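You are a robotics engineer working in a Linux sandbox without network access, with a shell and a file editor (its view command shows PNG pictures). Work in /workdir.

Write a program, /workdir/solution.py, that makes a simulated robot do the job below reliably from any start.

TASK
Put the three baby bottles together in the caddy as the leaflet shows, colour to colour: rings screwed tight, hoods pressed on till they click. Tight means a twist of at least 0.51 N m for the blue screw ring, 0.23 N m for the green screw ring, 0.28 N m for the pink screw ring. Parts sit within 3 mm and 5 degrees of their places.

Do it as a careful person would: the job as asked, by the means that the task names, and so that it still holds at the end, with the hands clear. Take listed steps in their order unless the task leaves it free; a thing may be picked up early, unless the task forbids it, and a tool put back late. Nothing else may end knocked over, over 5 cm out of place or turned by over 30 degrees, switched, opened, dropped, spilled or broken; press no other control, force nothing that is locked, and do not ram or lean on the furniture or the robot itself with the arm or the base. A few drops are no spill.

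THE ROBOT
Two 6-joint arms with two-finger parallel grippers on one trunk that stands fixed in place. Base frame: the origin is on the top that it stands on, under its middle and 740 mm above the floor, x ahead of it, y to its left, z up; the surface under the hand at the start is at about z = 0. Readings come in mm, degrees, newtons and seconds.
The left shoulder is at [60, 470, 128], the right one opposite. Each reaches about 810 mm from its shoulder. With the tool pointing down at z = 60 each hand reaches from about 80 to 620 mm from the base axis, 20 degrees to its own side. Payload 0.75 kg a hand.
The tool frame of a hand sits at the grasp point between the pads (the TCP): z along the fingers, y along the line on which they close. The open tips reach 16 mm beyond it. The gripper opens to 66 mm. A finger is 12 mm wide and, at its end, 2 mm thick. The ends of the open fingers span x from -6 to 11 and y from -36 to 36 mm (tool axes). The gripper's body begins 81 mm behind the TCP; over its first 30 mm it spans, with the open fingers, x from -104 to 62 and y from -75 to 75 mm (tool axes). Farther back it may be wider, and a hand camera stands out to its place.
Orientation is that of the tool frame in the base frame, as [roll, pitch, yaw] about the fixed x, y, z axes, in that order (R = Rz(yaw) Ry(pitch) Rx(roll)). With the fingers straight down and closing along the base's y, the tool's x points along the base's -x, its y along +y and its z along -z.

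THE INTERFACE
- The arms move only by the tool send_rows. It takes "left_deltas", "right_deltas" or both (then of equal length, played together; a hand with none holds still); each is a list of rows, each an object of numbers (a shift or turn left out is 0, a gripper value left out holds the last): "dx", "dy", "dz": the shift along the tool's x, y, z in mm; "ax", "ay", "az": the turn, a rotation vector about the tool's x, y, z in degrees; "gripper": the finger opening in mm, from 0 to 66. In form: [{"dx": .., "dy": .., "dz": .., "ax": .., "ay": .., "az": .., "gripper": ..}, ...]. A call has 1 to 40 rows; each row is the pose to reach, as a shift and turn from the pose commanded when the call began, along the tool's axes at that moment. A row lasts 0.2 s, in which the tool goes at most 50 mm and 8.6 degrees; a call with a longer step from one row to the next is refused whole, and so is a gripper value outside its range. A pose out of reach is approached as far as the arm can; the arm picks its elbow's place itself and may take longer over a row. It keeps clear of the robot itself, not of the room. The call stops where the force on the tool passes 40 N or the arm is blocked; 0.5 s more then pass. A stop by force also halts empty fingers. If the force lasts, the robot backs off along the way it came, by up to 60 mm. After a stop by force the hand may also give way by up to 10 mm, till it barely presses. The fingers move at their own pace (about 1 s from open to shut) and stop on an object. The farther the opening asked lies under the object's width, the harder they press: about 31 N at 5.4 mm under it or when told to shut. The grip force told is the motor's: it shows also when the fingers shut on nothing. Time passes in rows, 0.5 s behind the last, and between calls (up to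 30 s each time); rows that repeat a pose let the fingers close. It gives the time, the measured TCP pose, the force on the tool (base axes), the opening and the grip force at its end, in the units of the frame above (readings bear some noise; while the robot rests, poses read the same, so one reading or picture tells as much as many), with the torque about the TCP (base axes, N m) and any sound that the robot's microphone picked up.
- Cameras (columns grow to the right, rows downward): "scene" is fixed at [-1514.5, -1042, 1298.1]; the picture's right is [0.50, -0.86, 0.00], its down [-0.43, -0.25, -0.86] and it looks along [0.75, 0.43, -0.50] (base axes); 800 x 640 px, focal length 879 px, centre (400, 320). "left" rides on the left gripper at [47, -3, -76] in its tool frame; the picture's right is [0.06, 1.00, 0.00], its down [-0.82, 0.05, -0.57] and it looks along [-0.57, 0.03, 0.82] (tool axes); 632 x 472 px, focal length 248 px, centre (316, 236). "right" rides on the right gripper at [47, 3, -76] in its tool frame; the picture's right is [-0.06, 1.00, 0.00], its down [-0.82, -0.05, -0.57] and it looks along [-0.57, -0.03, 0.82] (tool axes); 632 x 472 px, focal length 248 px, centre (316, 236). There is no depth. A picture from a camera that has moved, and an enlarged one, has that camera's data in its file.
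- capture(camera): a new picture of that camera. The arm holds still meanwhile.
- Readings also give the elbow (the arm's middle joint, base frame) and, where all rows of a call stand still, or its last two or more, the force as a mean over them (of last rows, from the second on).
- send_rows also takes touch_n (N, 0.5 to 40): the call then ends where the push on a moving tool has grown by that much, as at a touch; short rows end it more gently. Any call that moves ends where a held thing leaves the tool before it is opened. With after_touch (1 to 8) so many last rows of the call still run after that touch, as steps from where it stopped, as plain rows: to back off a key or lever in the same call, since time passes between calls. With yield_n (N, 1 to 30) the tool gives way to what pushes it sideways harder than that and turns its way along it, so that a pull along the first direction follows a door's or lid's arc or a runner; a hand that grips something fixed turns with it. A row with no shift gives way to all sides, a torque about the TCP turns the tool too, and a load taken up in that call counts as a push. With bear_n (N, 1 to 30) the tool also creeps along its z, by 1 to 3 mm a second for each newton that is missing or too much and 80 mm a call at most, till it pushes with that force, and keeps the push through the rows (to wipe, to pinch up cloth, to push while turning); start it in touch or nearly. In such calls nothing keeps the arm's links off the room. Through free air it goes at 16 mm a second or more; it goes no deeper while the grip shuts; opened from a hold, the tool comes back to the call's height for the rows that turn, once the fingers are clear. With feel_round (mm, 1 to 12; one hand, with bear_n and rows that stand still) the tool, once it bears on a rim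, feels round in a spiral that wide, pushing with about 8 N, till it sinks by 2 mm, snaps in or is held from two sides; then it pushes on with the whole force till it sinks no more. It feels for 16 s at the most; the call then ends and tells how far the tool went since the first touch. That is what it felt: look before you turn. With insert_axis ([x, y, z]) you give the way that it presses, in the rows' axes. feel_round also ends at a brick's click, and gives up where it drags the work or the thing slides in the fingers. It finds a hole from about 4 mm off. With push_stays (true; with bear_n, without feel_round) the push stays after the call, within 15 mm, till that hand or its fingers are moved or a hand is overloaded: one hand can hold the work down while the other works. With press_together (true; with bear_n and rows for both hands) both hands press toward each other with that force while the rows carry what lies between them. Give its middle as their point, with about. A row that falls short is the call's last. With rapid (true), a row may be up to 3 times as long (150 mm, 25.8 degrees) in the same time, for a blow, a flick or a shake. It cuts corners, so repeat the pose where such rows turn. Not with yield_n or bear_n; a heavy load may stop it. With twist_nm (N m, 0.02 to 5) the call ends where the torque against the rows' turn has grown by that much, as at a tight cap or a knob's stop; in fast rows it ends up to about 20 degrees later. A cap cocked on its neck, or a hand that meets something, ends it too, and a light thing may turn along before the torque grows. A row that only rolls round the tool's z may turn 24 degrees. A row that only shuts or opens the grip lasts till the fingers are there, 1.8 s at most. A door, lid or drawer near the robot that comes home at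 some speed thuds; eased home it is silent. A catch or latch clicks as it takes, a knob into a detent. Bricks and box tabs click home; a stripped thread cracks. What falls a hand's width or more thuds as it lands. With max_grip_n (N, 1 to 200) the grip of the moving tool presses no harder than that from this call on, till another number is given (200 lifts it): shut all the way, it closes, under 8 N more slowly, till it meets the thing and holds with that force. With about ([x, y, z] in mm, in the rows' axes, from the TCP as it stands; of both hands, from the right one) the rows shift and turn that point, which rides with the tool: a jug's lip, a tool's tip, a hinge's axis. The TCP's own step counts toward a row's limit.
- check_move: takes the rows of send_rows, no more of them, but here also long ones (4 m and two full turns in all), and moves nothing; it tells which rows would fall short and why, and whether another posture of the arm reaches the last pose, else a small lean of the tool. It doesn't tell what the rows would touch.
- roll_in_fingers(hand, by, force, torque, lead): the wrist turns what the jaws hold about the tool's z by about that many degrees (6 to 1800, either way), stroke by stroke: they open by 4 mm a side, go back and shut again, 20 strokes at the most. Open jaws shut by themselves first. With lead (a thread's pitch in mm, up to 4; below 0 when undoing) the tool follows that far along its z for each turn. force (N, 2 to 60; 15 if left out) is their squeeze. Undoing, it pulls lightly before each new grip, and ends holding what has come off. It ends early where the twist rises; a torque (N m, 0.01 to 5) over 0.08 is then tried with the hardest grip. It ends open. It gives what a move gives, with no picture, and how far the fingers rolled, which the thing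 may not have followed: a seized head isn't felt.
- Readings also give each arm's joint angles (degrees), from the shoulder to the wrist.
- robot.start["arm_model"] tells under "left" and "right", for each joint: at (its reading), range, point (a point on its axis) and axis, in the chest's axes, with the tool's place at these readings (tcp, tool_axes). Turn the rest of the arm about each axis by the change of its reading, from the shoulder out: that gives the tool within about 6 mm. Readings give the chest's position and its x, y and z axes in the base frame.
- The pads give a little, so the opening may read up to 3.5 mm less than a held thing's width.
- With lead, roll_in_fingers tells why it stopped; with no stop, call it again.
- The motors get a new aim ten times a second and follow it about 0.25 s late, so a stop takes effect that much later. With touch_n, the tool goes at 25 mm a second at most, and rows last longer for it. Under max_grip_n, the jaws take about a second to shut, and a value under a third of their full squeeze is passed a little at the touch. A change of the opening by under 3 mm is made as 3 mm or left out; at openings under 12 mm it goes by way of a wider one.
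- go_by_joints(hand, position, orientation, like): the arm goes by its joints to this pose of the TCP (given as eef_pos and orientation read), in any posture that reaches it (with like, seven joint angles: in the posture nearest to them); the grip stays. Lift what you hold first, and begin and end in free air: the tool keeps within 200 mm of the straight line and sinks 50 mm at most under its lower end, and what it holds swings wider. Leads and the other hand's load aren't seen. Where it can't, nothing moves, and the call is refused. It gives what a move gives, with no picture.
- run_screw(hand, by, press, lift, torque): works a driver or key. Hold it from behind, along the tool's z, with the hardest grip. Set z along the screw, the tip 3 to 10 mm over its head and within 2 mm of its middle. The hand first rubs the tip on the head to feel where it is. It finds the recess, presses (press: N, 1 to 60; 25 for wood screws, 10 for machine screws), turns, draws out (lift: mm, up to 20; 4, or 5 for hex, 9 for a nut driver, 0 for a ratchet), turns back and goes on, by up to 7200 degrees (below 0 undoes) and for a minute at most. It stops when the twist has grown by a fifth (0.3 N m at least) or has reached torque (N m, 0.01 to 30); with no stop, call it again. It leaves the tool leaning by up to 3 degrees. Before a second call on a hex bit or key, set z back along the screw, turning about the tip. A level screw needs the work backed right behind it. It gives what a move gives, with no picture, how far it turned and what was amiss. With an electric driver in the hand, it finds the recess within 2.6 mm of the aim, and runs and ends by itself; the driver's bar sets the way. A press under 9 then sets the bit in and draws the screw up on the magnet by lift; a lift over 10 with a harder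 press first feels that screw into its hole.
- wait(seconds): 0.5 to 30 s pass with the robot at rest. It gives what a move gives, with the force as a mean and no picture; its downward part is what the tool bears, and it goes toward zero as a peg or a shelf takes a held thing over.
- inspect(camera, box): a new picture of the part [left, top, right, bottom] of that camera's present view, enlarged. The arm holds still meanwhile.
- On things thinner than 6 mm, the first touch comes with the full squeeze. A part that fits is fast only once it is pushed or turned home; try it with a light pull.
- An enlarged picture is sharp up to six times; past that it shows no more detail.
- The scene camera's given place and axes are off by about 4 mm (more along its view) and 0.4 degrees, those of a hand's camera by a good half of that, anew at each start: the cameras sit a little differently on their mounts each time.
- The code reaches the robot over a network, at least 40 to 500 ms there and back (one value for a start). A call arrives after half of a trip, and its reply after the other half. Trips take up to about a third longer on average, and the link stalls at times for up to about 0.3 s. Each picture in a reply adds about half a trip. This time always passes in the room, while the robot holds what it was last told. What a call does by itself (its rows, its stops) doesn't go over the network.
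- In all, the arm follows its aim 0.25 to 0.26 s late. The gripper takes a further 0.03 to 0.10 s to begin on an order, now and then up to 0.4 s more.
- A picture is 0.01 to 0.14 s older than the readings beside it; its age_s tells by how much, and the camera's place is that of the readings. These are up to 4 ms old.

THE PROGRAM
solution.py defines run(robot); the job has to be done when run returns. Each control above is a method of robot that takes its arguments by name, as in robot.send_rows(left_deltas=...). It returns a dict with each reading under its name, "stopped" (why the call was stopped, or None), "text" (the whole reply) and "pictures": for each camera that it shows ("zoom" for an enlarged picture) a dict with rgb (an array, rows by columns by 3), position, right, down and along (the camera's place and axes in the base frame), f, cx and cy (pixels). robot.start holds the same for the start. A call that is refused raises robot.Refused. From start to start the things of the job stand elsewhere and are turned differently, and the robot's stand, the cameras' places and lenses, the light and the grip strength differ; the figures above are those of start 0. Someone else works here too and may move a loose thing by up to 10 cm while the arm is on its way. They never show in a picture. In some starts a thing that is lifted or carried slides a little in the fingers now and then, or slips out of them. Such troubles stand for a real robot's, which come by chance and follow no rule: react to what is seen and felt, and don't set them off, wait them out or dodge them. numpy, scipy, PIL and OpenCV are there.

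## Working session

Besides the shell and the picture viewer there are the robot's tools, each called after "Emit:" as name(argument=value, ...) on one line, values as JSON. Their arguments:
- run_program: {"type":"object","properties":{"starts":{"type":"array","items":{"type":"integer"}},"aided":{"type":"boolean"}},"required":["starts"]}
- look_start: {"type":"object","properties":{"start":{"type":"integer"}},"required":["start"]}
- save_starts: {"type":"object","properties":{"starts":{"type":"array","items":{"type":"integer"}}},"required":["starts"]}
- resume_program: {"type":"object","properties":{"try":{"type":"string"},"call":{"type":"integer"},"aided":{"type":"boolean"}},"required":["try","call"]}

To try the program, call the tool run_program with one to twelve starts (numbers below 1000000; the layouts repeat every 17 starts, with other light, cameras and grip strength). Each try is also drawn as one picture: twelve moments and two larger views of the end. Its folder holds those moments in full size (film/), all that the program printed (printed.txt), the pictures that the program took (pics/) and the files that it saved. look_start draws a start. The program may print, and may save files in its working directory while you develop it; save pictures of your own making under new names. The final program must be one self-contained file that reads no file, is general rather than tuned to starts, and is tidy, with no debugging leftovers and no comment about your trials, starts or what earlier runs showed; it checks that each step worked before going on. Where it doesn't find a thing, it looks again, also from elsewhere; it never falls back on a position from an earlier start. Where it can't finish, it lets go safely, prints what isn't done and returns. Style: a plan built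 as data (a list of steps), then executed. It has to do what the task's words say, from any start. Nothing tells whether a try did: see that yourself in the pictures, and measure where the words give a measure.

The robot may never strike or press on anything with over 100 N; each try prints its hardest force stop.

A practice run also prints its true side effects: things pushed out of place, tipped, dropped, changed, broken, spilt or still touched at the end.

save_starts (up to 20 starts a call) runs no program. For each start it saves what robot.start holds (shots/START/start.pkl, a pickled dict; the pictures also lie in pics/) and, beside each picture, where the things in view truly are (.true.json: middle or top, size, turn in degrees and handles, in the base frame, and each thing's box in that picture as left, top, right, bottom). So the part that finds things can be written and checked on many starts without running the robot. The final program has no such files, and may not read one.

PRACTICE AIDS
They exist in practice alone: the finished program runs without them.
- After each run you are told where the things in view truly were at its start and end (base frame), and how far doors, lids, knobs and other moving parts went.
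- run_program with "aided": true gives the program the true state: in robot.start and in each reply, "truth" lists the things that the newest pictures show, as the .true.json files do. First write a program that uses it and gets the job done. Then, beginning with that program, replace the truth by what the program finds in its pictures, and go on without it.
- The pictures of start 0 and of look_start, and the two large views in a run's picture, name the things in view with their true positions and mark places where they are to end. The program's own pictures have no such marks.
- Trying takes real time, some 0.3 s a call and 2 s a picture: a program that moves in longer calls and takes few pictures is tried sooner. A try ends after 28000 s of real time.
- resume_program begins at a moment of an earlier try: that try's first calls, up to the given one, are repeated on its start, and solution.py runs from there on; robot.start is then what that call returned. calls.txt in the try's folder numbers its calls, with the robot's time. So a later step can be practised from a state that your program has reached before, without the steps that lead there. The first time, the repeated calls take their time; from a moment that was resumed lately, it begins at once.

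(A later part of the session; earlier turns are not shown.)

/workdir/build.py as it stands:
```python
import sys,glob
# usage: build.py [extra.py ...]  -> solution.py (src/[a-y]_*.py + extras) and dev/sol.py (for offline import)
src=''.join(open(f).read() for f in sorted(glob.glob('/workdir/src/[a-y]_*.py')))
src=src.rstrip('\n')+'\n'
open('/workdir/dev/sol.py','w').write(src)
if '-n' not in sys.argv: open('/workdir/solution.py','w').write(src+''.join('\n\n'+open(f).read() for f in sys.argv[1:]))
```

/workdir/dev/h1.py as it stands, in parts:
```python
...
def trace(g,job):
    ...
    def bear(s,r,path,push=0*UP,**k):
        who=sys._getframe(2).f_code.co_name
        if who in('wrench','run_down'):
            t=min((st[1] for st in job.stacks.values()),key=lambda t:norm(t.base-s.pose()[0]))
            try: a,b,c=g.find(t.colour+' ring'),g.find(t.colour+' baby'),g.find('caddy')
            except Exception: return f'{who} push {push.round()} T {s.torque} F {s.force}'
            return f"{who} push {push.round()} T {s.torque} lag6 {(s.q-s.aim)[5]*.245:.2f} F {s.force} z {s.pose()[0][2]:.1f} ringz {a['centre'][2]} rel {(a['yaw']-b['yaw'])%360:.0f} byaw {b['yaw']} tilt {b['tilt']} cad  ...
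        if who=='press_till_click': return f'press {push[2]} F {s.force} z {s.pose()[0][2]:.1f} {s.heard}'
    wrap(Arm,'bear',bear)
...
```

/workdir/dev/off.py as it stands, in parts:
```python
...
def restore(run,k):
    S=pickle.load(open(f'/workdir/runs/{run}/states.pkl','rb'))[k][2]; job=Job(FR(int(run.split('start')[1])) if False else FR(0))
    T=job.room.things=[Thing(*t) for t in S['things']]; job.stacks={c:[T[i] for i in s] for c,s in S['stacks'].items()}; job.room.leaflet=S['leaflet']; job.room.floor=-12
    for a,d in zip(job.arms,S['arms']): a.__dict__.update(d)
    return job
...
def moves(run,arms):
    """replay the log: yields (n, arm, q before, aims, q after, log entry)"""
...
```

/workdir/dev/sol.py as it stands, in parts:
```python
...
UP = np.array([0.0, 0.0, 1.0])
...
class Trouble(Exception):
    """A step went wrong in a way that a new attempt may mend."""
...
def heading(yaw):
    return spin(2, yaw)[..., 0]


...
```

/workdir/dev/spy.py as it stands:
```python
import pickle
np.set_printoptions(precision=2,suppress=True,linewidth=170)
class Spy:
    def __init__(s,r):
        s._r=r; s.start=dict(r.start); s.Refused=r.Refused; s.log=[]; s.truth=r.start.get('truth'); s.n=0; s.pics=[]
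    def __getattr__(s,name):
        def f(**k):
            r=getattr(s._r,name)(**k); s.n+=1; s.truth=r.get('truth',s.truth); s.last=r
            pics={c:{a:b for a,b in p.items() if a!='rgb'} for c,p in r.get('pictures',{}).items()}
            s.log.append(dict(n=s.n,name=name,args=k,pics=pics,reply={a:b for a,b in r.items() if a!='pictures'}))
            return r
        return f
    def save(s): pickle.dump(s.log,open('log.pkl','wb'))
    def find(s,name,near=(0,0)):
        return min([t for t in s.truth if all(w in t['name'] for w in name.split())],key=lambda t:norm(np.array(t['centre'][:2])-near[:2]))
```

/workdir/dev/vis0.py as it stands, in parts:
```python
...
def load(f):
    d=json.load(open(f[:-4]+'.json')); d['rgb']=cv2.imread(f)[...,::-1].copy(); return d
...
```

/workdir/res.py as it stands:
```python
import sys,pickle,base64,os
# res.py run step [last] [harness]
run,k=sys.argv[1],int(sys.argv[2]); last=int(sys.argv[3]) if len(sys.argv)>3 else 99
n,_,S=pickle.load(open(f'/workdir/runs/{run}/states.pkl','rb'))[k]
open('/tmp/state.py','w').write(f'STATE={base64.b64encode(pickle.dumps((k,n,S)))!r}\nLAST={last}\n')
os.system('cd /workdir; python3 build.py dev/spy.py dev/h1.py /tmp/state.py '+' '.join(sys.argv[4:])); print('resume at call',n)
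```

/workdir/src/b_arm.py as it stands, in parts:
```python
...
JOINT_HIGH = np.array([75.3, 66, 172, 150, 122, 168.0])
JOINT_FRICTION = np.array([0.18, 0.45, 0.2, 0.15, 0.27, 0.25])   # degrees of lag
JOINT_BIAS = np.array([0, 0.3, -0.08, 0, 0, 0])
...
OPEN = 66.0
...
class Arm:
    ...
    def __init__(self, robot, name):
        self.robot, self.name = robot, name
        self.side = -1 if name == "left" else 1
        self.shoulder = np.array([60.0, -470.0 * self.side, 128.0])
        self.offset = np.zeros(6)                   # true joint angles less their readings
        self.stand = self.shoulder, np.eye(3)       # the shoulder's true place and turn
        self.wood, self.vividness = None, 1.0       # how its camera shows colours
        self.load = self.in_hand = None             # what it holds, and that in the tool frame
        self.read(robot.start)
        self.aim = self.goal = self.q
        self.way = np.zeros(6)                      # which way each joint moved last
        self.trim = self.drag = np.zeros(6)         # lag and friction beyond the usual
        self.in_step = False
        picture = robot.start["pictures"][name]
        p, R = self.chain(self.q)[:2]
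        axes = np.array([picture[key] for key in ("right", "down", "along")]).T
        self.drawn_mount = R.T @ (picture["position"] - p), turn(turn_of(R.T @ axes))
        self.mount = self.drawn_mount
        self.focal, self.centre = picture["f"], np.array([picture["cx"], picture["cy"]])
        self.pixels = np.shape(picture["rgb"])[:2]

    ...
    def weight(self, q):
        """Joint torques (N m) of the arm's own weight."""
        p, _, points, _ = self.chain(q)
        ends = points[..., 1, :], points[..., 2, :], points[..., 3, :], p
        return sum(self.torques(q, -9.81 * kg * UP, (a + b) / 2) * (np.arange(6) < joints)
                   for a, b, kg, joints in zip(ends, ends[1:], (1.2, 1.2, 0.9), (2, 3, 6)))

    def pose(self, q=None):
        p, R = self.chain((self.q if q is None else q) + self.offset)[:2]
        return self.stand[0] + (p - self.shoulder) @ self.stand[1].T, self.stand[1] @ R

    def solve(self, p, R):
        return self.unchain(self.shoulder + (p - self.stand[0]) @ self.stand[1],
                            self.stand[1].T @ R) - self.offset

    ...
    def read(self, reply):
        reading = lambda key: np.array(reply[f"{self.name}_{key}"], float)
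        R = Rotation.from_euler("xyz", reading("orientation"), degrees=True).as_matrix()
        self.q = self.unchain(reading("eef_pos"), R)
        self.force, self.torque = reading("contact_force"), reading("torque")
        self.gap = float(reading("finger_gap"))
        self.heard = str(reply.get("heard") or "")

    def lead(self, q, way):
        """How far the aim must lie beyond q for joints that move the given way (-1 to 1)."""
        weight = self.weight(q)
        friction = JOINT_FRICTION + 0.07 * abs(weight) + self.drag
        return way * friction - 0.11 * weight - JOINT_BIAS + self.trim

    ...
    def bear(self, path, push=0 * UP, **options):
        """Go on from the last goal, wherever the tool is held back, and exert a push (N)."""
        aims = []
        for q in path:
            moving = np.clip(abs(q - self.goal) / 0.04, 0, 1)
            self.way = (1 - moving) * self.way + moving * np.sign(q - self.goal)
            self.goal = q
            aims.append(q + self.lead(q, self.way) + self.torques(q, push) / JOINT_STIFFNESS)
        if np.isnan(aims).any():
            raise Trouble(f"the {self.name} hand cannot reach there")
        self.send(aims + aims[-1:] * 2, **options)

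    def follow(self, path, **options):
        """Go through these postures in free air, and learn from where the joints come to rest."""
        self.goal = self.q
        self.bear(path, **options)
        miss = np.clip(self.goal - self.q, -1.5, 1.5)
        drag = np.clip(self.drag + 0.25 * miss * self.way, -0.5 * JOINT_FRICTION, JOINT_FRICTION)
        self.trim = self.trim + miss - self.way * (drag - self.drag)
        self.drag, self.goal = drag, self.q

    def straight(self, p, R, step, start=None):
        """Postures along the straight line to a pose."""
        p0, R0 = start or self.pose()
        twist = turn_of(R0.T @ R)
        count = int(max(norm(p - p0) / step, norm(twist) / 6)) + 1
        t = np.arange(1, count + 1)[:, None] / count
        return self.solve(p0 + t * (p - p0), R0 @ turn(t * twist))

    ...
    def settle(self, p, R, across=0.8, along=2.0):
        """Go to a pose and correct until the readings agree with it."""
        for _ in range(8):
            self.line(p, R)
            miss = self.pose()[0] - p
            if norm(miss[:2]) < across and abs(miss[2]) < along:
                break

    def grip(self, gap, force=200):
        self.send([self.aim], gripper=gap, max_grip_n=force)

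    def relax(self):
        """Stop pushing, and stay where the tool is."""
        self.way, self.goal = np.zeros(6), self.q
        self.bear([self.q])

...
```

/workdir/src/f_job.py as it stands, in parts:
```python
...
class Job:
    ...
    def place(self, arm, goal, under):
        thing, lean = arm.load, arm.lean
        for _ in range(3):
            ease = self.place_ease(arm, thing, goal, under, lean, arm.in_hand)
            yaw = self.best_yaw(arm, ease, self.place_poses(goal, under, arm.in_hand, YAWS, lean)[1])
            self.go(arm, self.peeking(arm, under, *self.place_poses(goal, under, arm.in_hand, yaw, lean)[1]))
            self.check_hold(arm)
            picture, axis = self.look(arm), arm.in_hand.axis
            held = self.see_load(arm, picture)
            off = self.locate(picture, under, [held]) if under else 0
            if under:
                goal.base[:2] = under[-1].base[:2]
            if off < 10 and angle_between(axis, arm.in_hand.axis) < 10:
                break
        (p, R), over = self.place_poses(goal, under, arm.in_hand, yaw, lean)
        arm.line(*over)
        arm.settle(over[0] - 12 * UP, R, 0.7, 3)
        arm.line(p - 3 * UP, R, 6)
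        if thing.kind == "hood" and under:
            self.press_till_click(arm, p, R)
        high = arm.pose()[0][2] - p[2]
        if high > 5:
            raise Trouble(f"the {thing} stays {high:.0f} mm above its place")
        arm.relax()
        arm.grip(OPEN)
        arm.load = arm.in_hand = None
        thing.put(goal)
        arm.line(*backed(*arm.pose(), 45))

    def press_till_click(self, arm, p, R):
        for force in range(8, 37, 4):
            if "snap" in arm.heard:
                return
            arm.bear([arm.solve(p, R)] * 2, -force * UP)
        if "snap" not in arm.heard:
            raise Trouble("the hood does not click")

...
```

```bash
cd /workdir; cut -c1-170 runs/030_start14/printed.txt | head -60
```

```text
(340, 57, 170) q [59. 36. 45.  2. 79. -2.] travel miss [-1.4  2.6  0.2]
  over [ 1.9 -1.6 -0.3]
    0 [-0.9 -0.9 -0.2] [-0.4  0.  -0.1] trim [ 0.03 -0.06 -0.   -0.22 -0.09  0.15] drag [ 0.01 -0.02 -0.09  0.02  0.03 -0.03]
    1 [ 0.6 -0.1 -1.8] [-0.1 -0.1 -0.1] trim [ 0.03 -0.12 -0.18 -0.09  0.08  0.11] drag [ 0.01 -0.04 -0.1   0.06 -0.03 -0.02]
    2 [ 0.5 -0.5  0.8] [-0.1 -0.1 -0.1] trim [ 0.04 -0.12 -0.01  0.04 -0.08  0.07] drag [ 0.01 -0.04 -0.1   0.1  -0.08 -0.01]
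    3 [-0.   0.4  1.2] [ 0.2  0.1 -0. ] trim [ 0.08 -0.09  0.09 -0.13 -0.09  0.08] drag [ 0.   -0.05 -0.07  0.05 -0.08 -0.01]
    4 [-0.9  0.1 -2.7] [-0.1 -0.   0.2] trim [ 0.01 -0.02 -0.53 -0.11  0.38  0.17] drag [-0.02 -0.03 -0.1   0.04 -0.14 -0.02]
  down [0.6 0.  3. ]
  over [ 1.  -0.3  1.6]
    0 [ 0.3 -0.5 -0.8] [-0.2 -0.2 -0.3] trim [-0.07  0.24 -0.38  0.09  0.14 -0.11] drag [-0.09  0.23  0.14 -0.07  0.17 -0.11]
    1 [ 0.1 -0.3 -0.9] [-0.2  0.1  0.2] trim [-0.04  0.11 -0.24  0.07 -0.06  0.08] drag [-0.09  0.19  0.09 -0.07  0.1  -0.12]
    2 [ 0.6  1.  -0.2] [ 0.3 -0.  -0.2] trim [-0.02  0.05 -0.19 -0.    0.16 -0.06] drag [-0.09  0.21  0.11 -0.07  0.03 -0.12]
    3 [-0.2 -0.9 -0.6] [-0.3  0.2  0.1] trim [ 0.03 -0.01 -0.12 -0.08 -0.12  0.1 ] drag [-0.08  0.23  0.13 -0.05 -0.06 -0.12]
    4 [-0.6 -0.8  0. ] [-0.2  0.2  0.1] trim [ 0.03  0.03 -0.14 -0.14 -0.31  0.18] drag [-0.08  0.22  0.12 -0.03  0.   -0.1 ]
  down [0.2 1.1 1.6]
(330, -270, 170) q [ 32.  -3. 101.   1.  82.   1.] travel miss [ 1.3 -0.7  1.7]
  over [-0.3  0.6 -1.6]
    0 [-0.8  0.7  0.6] [-0.1  0.  -0.2] trim [-0.02 -0.08 -0.07 -0.    0.02 -0.23] drag [-0.04  0.03  0.2  -0.02  0.26 -0.02]
    1 [-0.2  0.  -1.5] [ 0.1 -0.1  0.3] trim [-0.03 -0.07 -0.3  -0.01  0.31  0.  ] drag [-0.03  0.04  0.12 -0.03  0.16 -0.1 ]
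    2 [ 0.6 -0.6  2.2] [-0.1  0.1  0. ] trim [ 0.04 -0.07  0.03  0.06 -0.11  0.07] drag [-0.06  0.04  0.01 -0.02  0.03 -0.07]
    3 [0.3 1.1 1.3] [ 0.2 -0.  -0.1] trim [-0.   -0.1   0.26 -0.03 -0.22 -0.02] drag [-0.07  0.03  0.09 -0.05  0.06 -0.1 ]
    4 [ 0.  -0.4 -2. ] [-0.2 -0.1  0. ] trim [-0.04 -0.15  0.03  0.13  0.04 -0.08] drag [-0.06  0.04  0.01 -0.07 -0.02 -0.09]
  down [ 0.2 -0.3  1.2]
  over [-0.7  0.5  0.7]
    0 [ 1.  -1.2  0.6] [0.  0.  0.1] trim [-0.02  0.14 -0.08  0.03  0.04  0.01] drag [-0.09 -0.05  0.18 -0.07  0.17 -0.12]
    1 [ 1.1 -0.7 -0.6] [0.  0.  0.1] trim [ 0.14  0.05 -0.06  0.    0.1   0.27] drag [-0.04 -0.08  0.18 -0.07  0.15 -0.04]
    2 [-2.4 -1.1 -0.7] [-0.4  0.7 -0.4] trim [ 0.12  0.   -0.11 -0.1  -0.39 -0.05] drag [-0.04 -0.06  0.17 -0.05 -0.02 -0.12]
    3 [2.3 2.5 2.8] [ 0.5 -0.5  0.1] trim [ 0.04 -0.03  0.34 -0.14 -0.28 -0.  ] drag [-0.04 -0.05  0.02 -0.04 -0.05 -0.12]
    4 [-1.  -1.5 -1.6] [-0.1  0.2  0.1] trim [ 0.14  0.05  0.02 -0.17 -0.2   0.19] drag [-0.07 -0.08 -0.09 -0.03 -0.02 -0.06]
  down [1.5 0.6 1.5]
(250, -100, 170) q [ 55.   4.  92.   8.  76. -46.] travel miss [ 0.8 -1.   1.4]
  over [-0.3 -0.2  0.6]
    0 [-0.2 -0.3  0. ] [0.1 0.3 0.1] trim [ 0.21  0.12 -0.06 -0.22  0.01  0.18] drag [-0.07  0.09 -0.08 -0.07  0.08 -0.12]
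    1 [-0.2  0.4 -2. ] [-0.3  0.2  0.1] trim [ 0.17 -0.11 -0.01 -0.22 -0.03  0.18] drag [-0.08  0.01 -0.09 -0.07  0.09 -0.12]
    2 [0.6 0.4 0.1] [ 0.1 -0.1 -0.2] trim [ 0.18 -0.12  0.02 -0.17  0.06  0.03] drag [-0.08  0.02 -0.08 -0.07  0.06 -0.12]
    3 [-0.9 -1.4  0.5] [-0.4  0.1  0.2] trim [ 0.15 -0.06  0.04 -0.11 -0.32  0.08] drag [-0.08 -0.   -0.07 -0.06 -0.06 -0.12]
    4 [ 0.9  0.6 -0.7] [ 0.  -0.2 -0.1] trim [ 0.13 -0.15  0.07  0.03 -0.17 -0.06] drag [-0.08 -0.03 -0.06 -0.01 -0.11 -0.12]
  down [ 0.  -0.5  1.6]
  over [-0.1 -1.7  2. ]
    0 [ 0.2  1.6 -0.6] [-0.  -0.1  0.2] trim [ 0.02  0.04  0.07  0.   -0.07  0.21] drag [-0.09 -0.02 -0.03 -0.07 -0.05 -0.12]
    1 [ 0.4 -0.4 -1.5] [-0.2  0.4 -0.1] trim [ 0.2  -0.15  0.12 -0.23 -0.21  0.29] drag [-0.09  0.05 -0.02 -0.07 -0.09 -0.1 ]
    2 [ 0.2  0.8 -0.1] [ 0.1 -0.1 -0.1] trim [ 0.14 -0.2   0.16 -0.18 -0.11  0.19] drag [-0.09  0.06 -0.   -0.07 -0.13 -0.12]
    3 [-1.4 -1.4 -0.1] [-0.3  0.2 -0. ] trim [ 0.08 -0.06 -0.   -0.16 -0.35  0.07] drag [-0.07  0.02 -0.06 -0.07 -0.14 -0.09]
    4 [ 1.1  0.8 -0.2] [ 0.3 -0.2 -0. ] trim [ 0.12 -0.05 -0.07 -0.14  0.11  0.14] drag [-0.08  0.02 -0.04 -0.06 -0.14 -0.11]
  down [ 0.3 -0.7 -1. ]
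(380, -420, 170) q [ 14. -18. 121. -19.  54.  43.] travel miss [ 0.1 -0.9  1.1]
  over [0.  0.4 0.1]
    0 [-0.1  0.7 -0.1] [0.1 0.  0.2] trim [ 0.19  0.04  0.1  -0.28  0.03  0.28] drag [-0.09  0.   -0.04  0.01 -0.14 -0.07]
    1 [-0.1 -1.  -0.4] [ 0.1  0.1 -0.4] trim [ 0.38 -0.    0.12 -0.36 -0.06  0.19] drag [-0.09 -0.01 -0.04  0.03 -0.14 -0.11]
    2 [0.8 0.9 0.4] [-0.4 -0.2  0.6] trim [ 0.13 -0.04  0.12 -0.03  0.13  0.35] drag [-0.09 -0.   -0.04 -0.07 -0.14 -0.12]
    3 [ 0.1  0.3 -0. ] [ 0.1 -0.1 -0.2] trim [ 0.07 -0.06  0.12  0.03  0.16 -0.05] drag [-0.07  0.01 -0.04 -0.05 -0.13 -0.12]
    4 [-0.3  0.  -0. ] [-0.   0.1 -0.2] trim [-0.   -0.09  0.16  0.11 -0.02 -0.29] drag [-0.05  0.01 -0.04 -0.03 -0.14 -0.05]
  down [ 0.5 -0.7 -0.5]
  over [-1.  -1.7  0.2]
    0 [ 0.5 -0.2 -0.2] [ 0.  -0.1 -0.2] trim [ 0.25 -0.03  0.02 -0.15  0.04 -0.01] drag [-0.08  0.13 -0.09 -0.05 -0.14 -0.05]
    1 [-1.2 -0.4  0.3] [-0.1  0.2  0.2] trim [ 0.29  0.13 -0.04 -0.36 -0.16  0.42] drag [-0.07  0.08 -0.1  -0.07 -0.14 -0.12]
    2 [ 0.7  0.8 -0. ] [ 0.1 -0.1  0.3] trim [ 0.3   0.08 -0.   -0.47  0.11  0.62] drag [-0.06  0.06 -0.1  -0.04 -0.14 -0.06]
    3 [-0.3 -0.4  0.3] [-0.1  0.1 -0.2] trim [ 0.27  0.07  0.07 -0.4  -0.16  0.5 ] drag [-0.07  0.07 -0.08 -0.06 -0.14 -0.1 ]
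    4 [-0.3 -0.3  0.4] [-0.1  0.1 -0.3] trim [ 0.2   0.05  0.16 -0.3  -0.42  0.26] drag [-0.05  0.07 -0.05 -0.02 -0.05 -0.02]
  down [ 1.5  0.4 -0.2]
```

```bash
cd /workdir; cp runs/028_start14/states.pkl runs/030_start14/; cat > dev/t9.py <<'E'
import sys; sys.path.insert(0,'/workdir/dev')
from off import *
run=sys.argv[1]
job=restore(run,min(pickle.load(open(f'/workdir/runs/{run}/states.pkl','rb'))))
np.set_printoptions(precision=2,suppress=True,linewidth=200,floatmode='fixed',sign=' ')
for n,a,q0,aims,q1,l in moves(run,job.arms):
    if not int(sys.argv[2])<=n<=int(sys.argv[3]): continue
    a.trim=a.drag=np.zeros(6)
    w=a.weight(q1); mid=a.lead(q1,0)
    print(n,len(aims)-1,'daim',aims[-1]-aims[0],'dq',q1-q0,'lag',aims[-1]-q1-mid)
E
python3 dev/t9.py 030_start14 72 90;  python3 - <<'E'
import pickle
L=pickle.load(open('/workdir/runs/030_start14/log.pkl','rb'))
for l in L[23:25]: print(l['args'],l['reply']['text'])
E
```

```text
72 13 daim [-33.13 -45.67  67.04   1.95  -2.34  -3.48] dq [-33.08 -44.05  65.60   1.72  -1.74  -3.82] lag [ 0.17 -0.71  0.27  0.04  0.09  0.33]
73 5 daim [ 5.08  1.93  4.26  0.01 -3.62  5.53] dq [ 5.02  0.42  4.01  0.00 -3.26  5.65] lag [ 0.23  0.79  0.50  0.05 -0.28  0.21]
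74 3 daim [-0.30  0.02  2.01  0.03 -2.64 -0.62] dq [ 0.10  0.03  1.88 -0.05 -2.41  0.06] lag [-0.17  0.78  0.63  0.12 -0.51 -0.46]
75 3 daim [-0.22 -0.18  0.13  0.07 -0.23 -0.42] dq [-0.20 -0.02  0.44  0.08 -0.61 -0.74] lag [-0.18  0.62  0.32  0.11 -0.13 -0.15]
76 3 daim [-0.02  0.08 -1.55 -0.12  1.25  0.62] dq [-0.12  0.01 -0.75 -0.09  0.94  0.22] lag [-0.08  0.69 -0.48  0.08  0.19  0.24]
77 3 daim [ 0.35 -0.01  1.47  0.17 -1.15  0.09] dq [ 0.16  0.04  0.13  0.18 -0.40  0.21] lag [ 0.11  0.64  0.85  0.07 -0.56  0.12]
78 3 daim [-0.27 -1.60  0.31 -0.31 -0.16 -0.41] dq [-0.00  0.03  0.61 -0.29 -0.51 -0.05] lag [-0.16 -0.99  0.54  0.05 -0.21 -0.24]
79 4 daim [-0.05  2.24  1.38  0.33 -1.93 -0.07] dq [-0.11  0.33  1.36  0.20 -1.91 -0.20] lag [-0.10  0.91  0.56  0.19 -0.22 -0.11]
80 6 daim [ 2.24 -3.91 -9.18 -0.06 10.79  2.35] dq [ 2.13 -2.37 -7.71  0.13  9.90  2.35] lag [ 0.02 -0.64 -0.90 -0.01  0.68 -0.11]
81 5 daim [-2.28  3.01  5.51 -0.24 -6.05 -2.46] dq [-1.88  1.45  4.13 -0.23 -5.11 -2.07] lag [-0.39  0.92  0.47 -0.03 -0.27 -0.51]
82 3 daim [-0.19  0.51  1.91  0.23 -2.53 -0.15] dq [-0.47  0.51  1.79  0.10 -2.39 -0.54] lag [-0.11  0.93  0.59  0.10 -0.40 -0.11]
83 3 daim [ 0.46  0.00  0.12 -0.11 -0.13  0.64] dq [ 0.06  0.12  0.09  0.00 -0.22  0.05] lag [ 0.29  0.81  0.62 -0.01 -0.32  0.48]
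84 3 daim [ 0.22 -1.63  0.03 -0.06  0.92  0.34] dq [ 0.25 -0.05  0.09  0.09  0.74  0.74] lag [ 0.26 -0.77  0.56 -0.17 -0.14  0.08]
85 3 daim [-0.21 -0.07 -1.40 -0.15 -1.17 -0.65] dq [ 0.06 -0.02 -0.66 -0.06 -0.80 -0.45] lag [-0.00 -0.81 -0.17 -0.25 -0.50 -0.13]
86 3 daim [-0.18 -0.04  1.64 -0.05  0.58  0.30] dq [-0.21 -0.15  1.03 -0.00  0.03 -0.21] lag [ 0.03 -0.71  0.43 -0.29  0.05  0.38]
87 4 daim [ 0.36  2.20  1.26 -0.05 -2.66  0.26] dq [ 0.13  0.66  1.00 -0.15 -2.24  0.12] lag [ 0.25  0.84  0.69 -0.18 -0.36  0.52]
88 6 daim [ -0.63  -2.83 -10.47   0.24  11.43  -0.76] dq [-0.28 -0.99 -9.39 -0.01 10.68 -0.06] lag [-0.09 -0.99 -0.37  0.06  0.39 -0.19]
90 12 daim [ 19.64   9.66  -7.03   7.32  -8.76 -52.00] dq [ 19.23   7.79  -6.92   7.19  -8.14 -51.98] lag [ 0.31  1.01 -0.47  0.19 -0.21 -0.21]
{'right_deltas': [{'dx': -3.026751469849708, 'dy': 0.027179167055096348, 'dz': -7.430924174346251, 'ax': 0.08237755230121947, 'ay': -0.23168069147572, 'az': 0.5705852348440733}, {'dx': -3.026751469849708, 'dy': 0.027179167055096348, 'dz': -7.430924174346251, 'ax': 0.08237755230121947, 'ay': -0.23168069147572, 'az': 0.5705852348440733}, {'dx': -3.026751469849708, 'dy': 0.027179167055096348, 'dz': -7.430924174346251, 'ax': 0.08237755230121947, 'ay': -0.23168069147572, 'az': 0.5705852348440733}]} time_s: 102.0
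left_eef_pos: [338.9, 495.0, 266.6]
left_orientation: [-179.9, -15.0, -174.8]
left_contact_force: [-1.2, 0.0, 0.1]
left_mean force: [-0.93, 0.18, -0.16]
left_torque: [0.03, -0.02, 0.01]
left_finger_gap: 65.9
left_grasp_force: 0.1
left_joint angles: [-5.2, -5.0, 0.0, 89.7, 0.1, 110.3, 0.0]
left_elbow: [93.0, 473.1, 432.0]
right_eef_pos: [327.8, -267.6, 160.9]
right_orientation: [178.8, -0.3, -149.7]
right_contact_force: [-8.2, -5.8, -6.1]
right_mean force: [-7.94, -5.31, -5.28]
right_torque: [0.21, -0.22, 0.0]
right_finger_gap: 65.9
right_grasp_force: 0.1
right_joint angles: [36.3, -2.8, 0.0, 106.3, 1.3, 76.7, 5.7]
right_elbow: [96.0, -443.0, 431.0]
right joints allow a turn about the tool's z of: [170.0, -180.0]
chest position: [-0.2, -0.2, 128.2]
chest axes: [[1.0, 0.0, 0.0], [0.0, 1.0, 0.0], [0.0, 0.0, 1.0]]
head pan, tilt: [-10.5, 58.9]
{'right_deltas': [{'dx': 3.242971635437351, 'dy': 2.0877266226055484, 'dz': 7.4532419649300925, 'ax': -0.12823524387505833, 'ay': 0.33706258679900425, 'az': -0.1831100028232671}, {'dx': 3.242971635437351, 'dy': 2.0877266226055484, 'dz': 7.4532419649300925, 'ax': -0.12823524387505833, 'ay': 0.33706258679900425, 'az': -0.1831100028232671}, {'dx': 3.242971635437351, 'dy': 2.0877266226055484, 'dz': 7.4532419649300925, 'ax': -0.12823524387505833, 'ay': 0.33706258679900425, 'az': -0.1831100028232671}]} time_s: 103.2
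left_eef_pos: [338.9, 495.0, 266.6]
left_orientation: [-179.9, -15.0, -174.8]
left_contact_force: [-0.6, -0.1, -0.5]
left_mean force: [-0.94, -0.1, -0.08]
left_torque: [-0.01, -0.01, 0.03]
left_finger_gap: 65.9
left_grasp_force: 0.0
left_joint angles: [-5.2, -5.0, 0.0, 89.7, 0.1, 110.3, 0.0]
left_elbow: [93.0, 473.1, 432.0]
right_eef_pos: [327.5, -265.9, 160.0]
right_orientation: [178.6, -0.1, -149.8]
right_contact_force: [2.5, 0.4, 5.8]
right_mean force: [1.96, 0.51, 5.66]
right_torque: [-0.28, 0.21, 0.02]
right_finger_gap: 65.9
right_grasp_force: 0.1
right_joint angles: [36.5, -2.8, 0.0, 106.5, 1.5, 76.3, 5.8]
right_elbow: [96.0, -443.0, 431.0]
right joints allow a turn about the tool's z of: [170.0, -180.0]
chest position: [-0.2, -0.2, 128.2]
chest axes: [[1.0, 0.0, 0.0], [0.0, 1.0, 0.0], [0.0, 0.0, 1.0]]
head pan, tilt: [-10.5, 58.9]
```

```bash
cd /workdir; python3 - <<'E'
s=open('src/b_arm.py').read()
s=s.replace("        self.trim = self.drag = np.zeros(6)         # lag and friction beyond the usual\n","        self.trim = np.zeros(6)                     # how much more they lag than foreseen\n")
s=s.replace("""        friction = JOINT_FRICTION + 0.07 * abs(weight) + self.drag
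        return way * friction - 0.11 * weight - JOINT_BIAS + self.trim""","""        return way * (JOINT_FRICTION + 0.07 * abs(weight)) - 0.11 * weight - JOINT_BIAS + self.trim""")
a=s.index("        miss = np.clip(self.goal - self.q"); b=s.index("    def straight(self")
s=s[:a]+'''        self.trim = self.trim + 0.6 * np.clip(self.goal - self.q, -1.5, 1.5)
        self.goal = self.q

'''+s[b:]
s=s.replace("np.array([0.18, 0.45, 0.2, 0.15, 0.27, 0.25])","np.array([0.17, 0.45, 0.2, 0.13, 0.27, 0.22])")
s=s.replace("aims + aims[-1:] * 2","aims + aims[-1:]")
open('src/b_arm.py','w').write(s)
s=open('src/f_job.py').read()
a=s.index("        arm.settle(over[0] - 12 * UP, R, 0.7, 3)"); b=s.index("        arm.relax()\n        arm.grip(OPEN)\n")
s=s[:a]+'''        arm.settle(over[0] - 12 * UP, R, 0.8, 3)
        self.set_down(arm, p, R)
        if thing.kind == "hood" and under:
            self.press_till_click(arm, p, R)
'''+s[b:]
s=s.replace('''    def press_till_click(''','''    def set_down(self, arm, p, R):
        """Lower the load onto its place; where it catches on a rim, rub it round until it slips in."""
        for radius in (0, 0, 0, 0, 0, 0, 0, 1.5, 2.5, 3.5):
            pass

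    def press_till_click(''')
s=s.replace('''        for radius in (0, 0, 0, 0, 0, 0, 0, 1.5, 2.5, 3.5):
            pass
''','''        radii = [1.5, 2.5, 3.5]
        while True:
            high = arm.pose()[0][2] - p[2]
            step = min(high + 3, 9)
            arm.bear(arm.straight(p + (high - step) * UP, R, 4))
            now = arm.pose()[0][2] - p[2]
            if now < 2.5 and step < 9 or now < 0:
                return
            if high - now < 0.4 * step:
                if not radii:
                    raise Trouble(f"the {arm.load} stays {now:.0f} mm above its place")
                circle = radii.pop(0) * heading(np.arange(0, 361, 30))
                arm.bear(arm.solve(p + now * UP + np.vstack([circle, 0 * UP]), R), -6 * UP)
''')
open('src/f_job.py','w').write(s)
s=open('dev/h1.py').read()
s=s.replace("        if who=='press_till_click'","        if who=='set_down': return f'down {len(path)} at {(s.pose()[0]+s.pose()[1]@s.in_hand.base).round(1)} F {s.force}'\n        if who=='press_till_click'")
open('dev/h1.py','w').write(s)
E
python3 res.py 028_start14 0
```

```text
resume at call 52
```

Emit:
resume_program(try="runs/028_start14", call=52, aided=true)

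```text
start 14: the program ran to its end; ended at 169 s after 82 calls; force stops 0; side effects: none; picture: runs/031_start14/film.png
truly, at the start (base frame, mm): bottle caddy middle [332.0, -25.0, 17.0], turned -94.0 degrees; blue baby bottle middle [330.0, -273.0, 53.0], turned 10.0 degrees; bottle teat middle [256.0, 233.0, 20.0], turned -163.0 degrees; green baby bottle middle [176.0, -80.0, 53.0], turned -137.0 degrees; bottle teat middle [197.0, 5.0, 20.0], turned 69.0 degrees; pink baby bottle middle [435.0, -298.0, 53.0], turned -64.0 degrees; bottle teat middle [230.0, 109.0, 20.0], turned -54.0 degrees; blue screw ring middle [397.0, 216.0, 8.0], turned 137.0 degrees; blue bottle hood middle [229.0, -277.0, 26.0], turned -165.0 degrees; green screw ring middle [432.0, 102.0, 8.0], turned 38.0 degrees; green bottle hood middle [364.0, -540.0, 26.0], turned -125.0 degrees; pink screw ring middle [418.0, 372.0, 8.0], turned -166.0 degrees; pink bottle hood middle [346.0, -369.0, 26.0], turned 48.0 degrees; baby bottle leaflet middle [602.0, 36.0, 133.0], turned -94.0 degrees
truly, at the end (base frame, mm): bottle caddy middle [332.0, -25.0, 17.0], turned -94.0 degrees; blue baby bottle middle [338.0, 59.0, 63.0], turned 40.0 degrees; bottle teat middle [256.0, 233.0, 20.0], turned -163.0 degrees; green baby bottle middle [333.0, -25.0, 63.0], turned -156.0 degrees; bottle teat middle [197.0, 5.0, 20.0], turned 69.0 degrees; pink baby bottle middle [326.0, -108.0, 63.0], turned -34.0 degrees; bottle teat middle [247.0, 26.0, 20.0], turned -46.0 degrees; blue screw ring middle [397.0, 216.0, 8.0], turned 137.0 degrees; blue bottle hood middle [229.0, -277.0, 26.0], turned -165.0 degrees; green screw ring middle [432.0, 102.0, 8.0], turned 38.0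 degrees; green bottle hood middle [364.0, -540.0, 26.0], turned -125.0 degrees; pink bottle hood middle [346.0, -369.0, 26.0], turned 48.0 degrees; baby bottle leaflet middle [602.0, 36.0, 133.0], turned -94.0 degrees
25.0, 63.0] yaw -156.0 tilt 0 on [332.0, -25.0, 17.0] yaw -94.0 tilt 0
  [103] fit bottle locate sup 0.69 seen 1.00 d [-0.1 -0.5 -0.2] -> [335.  -28.1  62.7] tilt 0.1 | [333.0, -25.0, 63.0] yaw -156.0 tilt 0
  [103] fit bottle top_offset sup 0.50 seen 0.75 d [-0.8  0.4 -0.6] -> [334.  -27.5  62.3] tilt 3.5 | [333.0, -25.0, 63.0] yaw -156.0 tilt 0
== 2 put bottle pink n=103 real 107
  [106] fit bottle locate sup 0.83 seen 1.00 d [ 0.4 -0.3  0.3] -> [ 436.1 -301.2   53.1] tilt 0.1 | [435.0, -298.0, 53.0] yaw -64.0 tilt 0
  [111] picked pink bottle right lean 20 gap 48.6 | [432.0, -297.0, 86.0] yaw -64.0 tilt 1
  [114] fit bottle see_load sup 0.68 seen 0.82 d [-0.1 -0.1 -0.6] -> [ 326.5 -111.6  111.2] tilt 0.6 | [324.0, -109.0, 110.0] yaw -34.0 tilt 0
  [114] fit cup locate sup 0.90 seen 0.58 d [0.3 0.7 0.1] -> [ 328.3 -111.4   22.1] tilt 0.1 | [332.0, -25.0, 17.0] yaw -94.0 tilt 0
  [119] down 3 at [ 327.8 -110.9   33.5] F [-0.2  1.9  5.6]
  [120] down 3 at [ 328.6 -112.    25.6] F [1.2 0.8 5.9]
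  [121] down 3 at [ 328.6 -111.7   18.1] F [0.5 0.9 5.5]
  [122] down 3 at [ 327.9 -111.6   10.3] F [2.4 1.5 6.4]
  [123] down 1 at [ 328.4 -111.1   10.1] F [ 1.7 -0.8  9.4]
  [124] relax miss [ 328.7 -111.    10.3] F [-1.7 -1.3 -2.7]
  [126] placed pink bottle at [ 328.3 -111.4   62.8] | [326.0, -108.0, 63.0] yaw -34.0 tilt 0 on [332.0, -25.0, 17.0] yaw -94.0 tilt 0
  [129] fit bottle locate sup 0.85 seen 1.00 d [0.  0.2 0.5] -> [ 328.2 -111.1   63.4] tilt 0.2 | [326.0, -108.0, 63.0] yaw -34.0 tilt 0
  [129] fit bottle top_offset sup 0.65 seen 0.77 d [-0.6  0.3  1.5] -> [ 327.7 -111.    64.4] tilt 0.7 | [326.0, -108.0, 63.0] yaw -34.0 tilt 0
== 3 put teat blue n=129 real 172
  [134] fit teat locate sup 0.26 seen 1.00 d [  2.2 -19.8   0.1] -> [234.6  87.2  19.6] tilt 0.0 | [239.0, 68.0, 20.0] yaw -54.0 tilt 2
TROUBLE the teat is not where it was
Traceback (most recent call last):
  File "solution.py", line 1410, in run
    getattr(job,action)(kind,colour)
    ~~~~~~~~~~~~~~~~~~~^^^^^^^^^^^^^
  File "solution.py", line 1223, in put
    self.pick(arm, thing, lean)
    ~~~~~~~~~^^^^^^^^^^^^^^^^^^
  File "solution.py", line 1361, in w
    r=f(s,*a,**k); x=show(s,r,*a,**k)
  File "solution.py", line 1131, in pick
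    if self.locate(self.look(arm), [thing]) < 10:
       ~~~~~~~~~~~^^^^^^^^^^^^^^^^^^^^^^^^^
  File "solution.py", line 1040, in locate
    raise Trouble(f"the {things[0]} is not where it was")
<run_path>.Trouble: the teat is not where it was
calls 134 real 186
```

```bash
cd /workdir; cut -c1-170 runs/031_start14/printed.txt | head -36; ls runs/031_start14 runs/031_start14/pics; python3 - <<'E'
import pickle
L=pickle.load(open('/workdir/runs/031_start14/log.pkl','rb'))
for l in L[-7:]: print(l['n'],l['name'],l['reply'].get('time_s'),[ (t['centre'],t['tilt']) for t in l['reply'].get('truth',[]) if 'teat' in t['name']], l['reply'].get('left_eef_pos'), l['reply'].get('right_eef_pos'))
E
```

```text
== 0 put bottle blue n=52 real 0
  [55] fit bottle locate sup 0.90 seen 1.00 d [0.3 0.1 0.2] -> [ 331.2 -276.2   53. ] tilt 0.1 | [330.0, -273.0, 53.0] yaw 10.0 tilt 0
  [60] picked blue bottle right lean 20 gap 48.6 | [329.0, -273.0, 89.0] yaw 10.0 tilt 0
  [63] fit bottle see_load sup 0.77 seen 0.80 d [ 0.  -0.2  1.3] -> [341.5  58.7 110.6] tilt 0.2 | [338.0, 61.0, 109.0] yaw 40.0 tilt 0
  [63] fit cup locate sup 0.87 seen 0.58 d [0.4 1.  0.2] -> [342.   56.5  22.2] tilt 0.0 | [332.0, -25.0, 17.0] yaw -94.0 tilt 0
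  [70] down 3 at [341.2  56.9  33.5] F [2.8 4.3 5.5]
  [71] down 3 at [341.9  55.4  20.7] F [3.  5.9 3.7]
  [72] down 3 at [341.8  55.3  11.2] F [2.4 3.9 5. ]
  [73] down 2 at [342.6  56.6  11. ] F [ 5.8  8.9 14.7]
  [74] relax miss [342.7  56.4  11.2] F [ 2.8  5.9 -0.2]
  [76] placed blue bottle at [342.   56.5  62.8] | [338.0, 59.0, 63.0] yaw 40.0 tilt 0 on [332.0, -25.0, 17.0] yaw -94.0 tilt 0
  [79] fit bottle locate sup 0.85 seen 1.00 d [-0.2 -0.1  0.2] -> [341.8  56.4  63. ] tilt 0.0 | [338.0, 59.0, 63.0] yaw 40.0 tilt 0
  [79] fit bottle top_offset sup 0.68 seen 0.76 d [-0.2  0.1  0.5] -> [341.6  56.5  63.4] tilt 0.5 | [338.0, 59.0, 63.0] yaw 40.0 tilt 0
== 1 put bottle green n=79 real 56
  [82] fit bottle locate sup 0.83 seen 1.00 d [ 0.3  0.4 -0. ] -> [178.1 -81.5  52.8] tilt 0.1 | [176.0, -80.0, 53.0] yaw -137.0 tilt 0
  [87] picked green bottle right lean 20 gap 47.7 | [175.0, -80.0, 89.0] yaw -137.0 tilt 0
  [90] fit bottle see_load sup 0.72 seen 0.79 d [-0.5  0.4  1.5] -> [333.4 -27.2 114.1] tilt 2.1 | [331.0, -27.0, 114.0] yaw -157.0 tilt 0
  [90] fit cup locate sup 0.83 seen 0.62 d [0.2 0.9 0. ] -> [335.  -27.5  22. ] tilt 0.1 | [332.0, -25.0, 17.0] yaw -94.0 tilt 0
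  [94] down 3 at [335.2 -27.   32.3] F [2.  2.6 6. ]
  [95] down 3 at [335.2 -26.8  23.1] F [1.6 3.2 5.1]
  [96] down 3 at [335.1 -26.8  13.8] F [0.3 3.6 5. ]
  [97] down 2 at [335.6 -25.1  10.6] F [ 3.7  5.8 13. ]
  [98] relax miss [335.6 -25.2  10.8] F [ 0.  -2.3 -1.3]
  [100] placed green bottle at [335.  -27.5  62.8] | [333.0, -25.0, 63.0] yaw -156.0 tilt 0 on [332.0, -25.0, 17.0] yaw -94.0 tilt 0
  [103] fit bottle locate sup 0.69 seen 1.00 d [-0.1 -0.5 -0.2] -> [335.  -28.1  62.7] tilt 0.1 | [333.0, -25.0, 63.0] yaw -156.0 tilt 0
  [103] fit bottle top_offset sup 0.50 seen 0.75 d [-0.8  0.4 -0.6] -> [334.  -27.5  62.3] tilt 3.5 | [333.0, -25.0, 63.0] yaw -156.0 tilt 0
== 2 put bottle pink n=103 real 107
  [106] fit bottle locate sup 0.83 seen 1.00 d [ 0.4 -0.3  0.3] -> [ 436.1 -301.2   53.1] tilt 0.1 | [435.0, -298.0, 53.0] yaw -64.0 tilt 0
  [111] picked pink bottle right lean 20 gap 48.6 | [432.0, -297.0, 86.0] yaw -64.0 tilt 1
  [114] fit bottle see_load sup 0.68 seen 0.82 d [-0.1 -0.1 -0.6] -> [ 326.5 -111.6  111.2] tilt 0.6 | [324.0, -109.0, 110.0] yaw -34.0 tilt 0
  [114] fit cup locate sup 0.90 seen 0.58 d [0.3 0.7 0.1] -> [ 328.3 -111.4   22.1] tilt 0.1 | [332.0, -25.0, 17.0] yaw -94.0 tilt 0
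  [119] down 3 at [ 327.8 -110.9   33.5] F [-0.2  1.9  5.6]
  [120] down 3 at [ 328.6 -112.    25.6] F [1.2 0.8 5.9]
  [121] down 3 at [ 328.6 -111.7   18.1] F [0.5 0.9 5.5]
  [122] down 3 at [ 327.9 -111.6   10.3] F [2.4 1.5 6.4]
  [123] down 1 at [ 328.4 -111.1   10.1] F [ 1.7 -0.8  9.4]
runs/031_start14:
calls.txt
film
film.png
fit_103_bottle.jpg
fit_134_teat.jpg
log.pkl
pics
printed.txt
solution.py
states.pkl

runs/031_start14/pics:
064_right.json
064_right.png
067_right.json
067_right.png
077_right.json
077_right.png
096_right.json
096_right.png
100_right.json
100_right.png
109_right.json
109_right.png
125_right.json
125_right.png
128_right.json
128_right.png
138_right.json
138_right.png
155_right.json
155_right.png
161_left.json
161_left.png
128 send_rows 161.3 [([256.0, 233.0, 20.0], 0), ([197.0, 5.0, 20.0], 0), ([230.0, 109.0, 20.0], 0)] [339.2, 495.0, 266.1] [285.4, -170.9, 136.9]
129 capture None [([256.0, 233.0, 20.0], 0), ([197.0, 5.0, 20.0], 0), ([230.0, 109.0, 20.0], 0)] None None
130 check_move None [([256.0, 233.0, 20.0], 0), ([197.0, 5.0, 20.0], 0), ([230.0, 109.0, 20.0], 0)] None None
131 send_rows 165.0 [([256.0, 233.0, 20.0], 0), ([197.0, 5.0, 20.0], 0), ([230.0, 109.0, 20.0], 0)] [339.2, 495.0, 266.0] [339.9, -496.2, 269.7]
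132 check_move None [([256.0, 233.0, 20.0], 0), ([197.0, 5.0, 20.0], 0), ([230.0, 109.0, 20.0], 0)] None None
133 send_rows 168.7 [([256.0, 233.0, 20.0], 0), ([197.0, 5.0, 20.0], 0), ([233.0, 94.0, 20.0], 1)] [228.1, 122.4, 83.0] [340.0, -496.2, 271.2]
134 capture None [([256.0, 233.0, 20.0], 0), ([197.0, 5.0, 20.0], 0), ([239.0, 68.0, 20.0], 2)] None None
```

View /workdir/runs/031_start14/fit_134_teat.jpg

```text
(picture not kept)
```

```bash
cd /workdir; ls -ld --time-style=full-iso runs/02[5-9]* runs/03*; for d in runs/026*; do ls -l --time-style=full-iso $d/solution.py $d/printed.txt $d/log.pkl; tail -1 $d/printed.txt; done; nproc
```

```text
drwxr-xr-x 4 agent agent 4096 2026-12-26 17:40:47.890838810 +0000 runs/025_start12
drwxr-xr-x 4 agent agent 4096 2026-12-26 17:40:42.630838617 +0000 runs/025_start4
drwxr-xr-x 4 agent agent 4096 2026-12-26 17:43:59.586845816 +0000 runs/026_start18
drwxr-xr-x 4 agent agent 4096 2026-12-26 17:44:03.958845976 +0000 runs/026_start23
drwxr-xr-x 4 agent agent 4096 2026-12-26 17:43:35.902844950 +0000 runs/026_start25
drwxr-xr-x 4 agent agent 4096 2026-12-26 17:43:51.418845517 +0000 runs/026_start28
drwxr-xr-x 4 agent agent 4096 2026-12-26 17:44:12.082846273 +0000 runs/026_start32
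drwxr-xr-x 4 agent agent 4096 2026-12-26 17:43:39.186845070 +0000 runs/026_start33
drwxr-xr-x 4 agent agent 4096 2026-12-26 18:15:09.530914161 +0000 runs/028_start14
drwxr-xr-x 4 agent agent 4096 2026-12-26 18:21:27.734927984 +0000 runs/029_start14
drwxr-xr-x 4 agent agent 4096 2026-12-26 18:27:42.086941666 +0000 runs/030_start14
drwxr-xr-x 4 agent agent 4096 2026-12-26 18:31:43.154950477 +0000 runs/031_start14
-rw-r--r-- 1 agent agent 169536 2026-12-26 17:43:47.048057835 +0000 runs/026_start18/log.pkl
-rw-r--r-- 1 agent agent      0 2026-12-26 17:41:51.242652517 +0000 runs/026_start18/printed.txt
-rw-r--r-- 1 agent agent  21995 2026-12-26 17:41:50.631884924 +0000 runs/026_start18/solution.py
-rw-r--r-- 1 agent agent 171106 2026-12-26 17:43:52.828632740 +0000 runs/026_start23/log.pkl
-rw-r--r-- 1 agent agent      0 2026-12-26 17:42:21.721958381 +0000 runs/026_start23/printed.txt
-rw-r--r-- 1 agent agent  21995 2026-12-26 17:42:21.166177644 +0000 runs/026_start23/solution.py
-rw-r--r-- 1 agent agent 169138 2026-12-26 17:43:26.790844617 +0000 runs/026_start25/log.pkl
-rw-r--r-- 1 agent agent      0 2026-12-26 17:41:54.426037558 +0000 runs/026_start25/printed.txt
-rw-r--r-- 1 agent agent  21995 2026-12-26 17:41:53.814623214 +0000 runs/026_start25/solution.py
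-rw-r--r-- 1 agent agent 163758 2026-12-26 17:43:40.052814132 +0000 runs/026_start28/log.pkl
-rw-r--r-- 1 agent agent      0 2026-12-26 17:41:52.176375482 +0000 runs/026_start28/printed.txt
-rw-r--r-- 1 agent agent  21995 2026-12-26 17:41:51.572142468 +0000 runs/026_start28/solution.py
-rw-r--r-- 1 agent agent 167550 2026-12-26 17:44:01.763061078 +0000 runs/026_start32/log.pkl
-rw-r--r-- 1 agent agent      0 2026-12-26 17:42:21.166177644 +0000 runs/026_start32/printed.txt
-rw-r--r-- 1 agent agent  21995 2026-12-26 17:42:20.554478520 +0000 runs/026_start32/solution.py
-rw-r--r-- 1 agent agent 168735 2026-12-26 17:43:28.806844691 +0000 runs/026_start33/log.pkl
-rw-r--r-- 1 agent agent      0 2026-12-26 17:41:49.236712587 +0000 runs/026_start33/printed.txt
-rw-r--r-- 1 agent agent  21995 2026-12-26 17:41:48.661703581 +0000 runs/026_start33/solution.py
2
```

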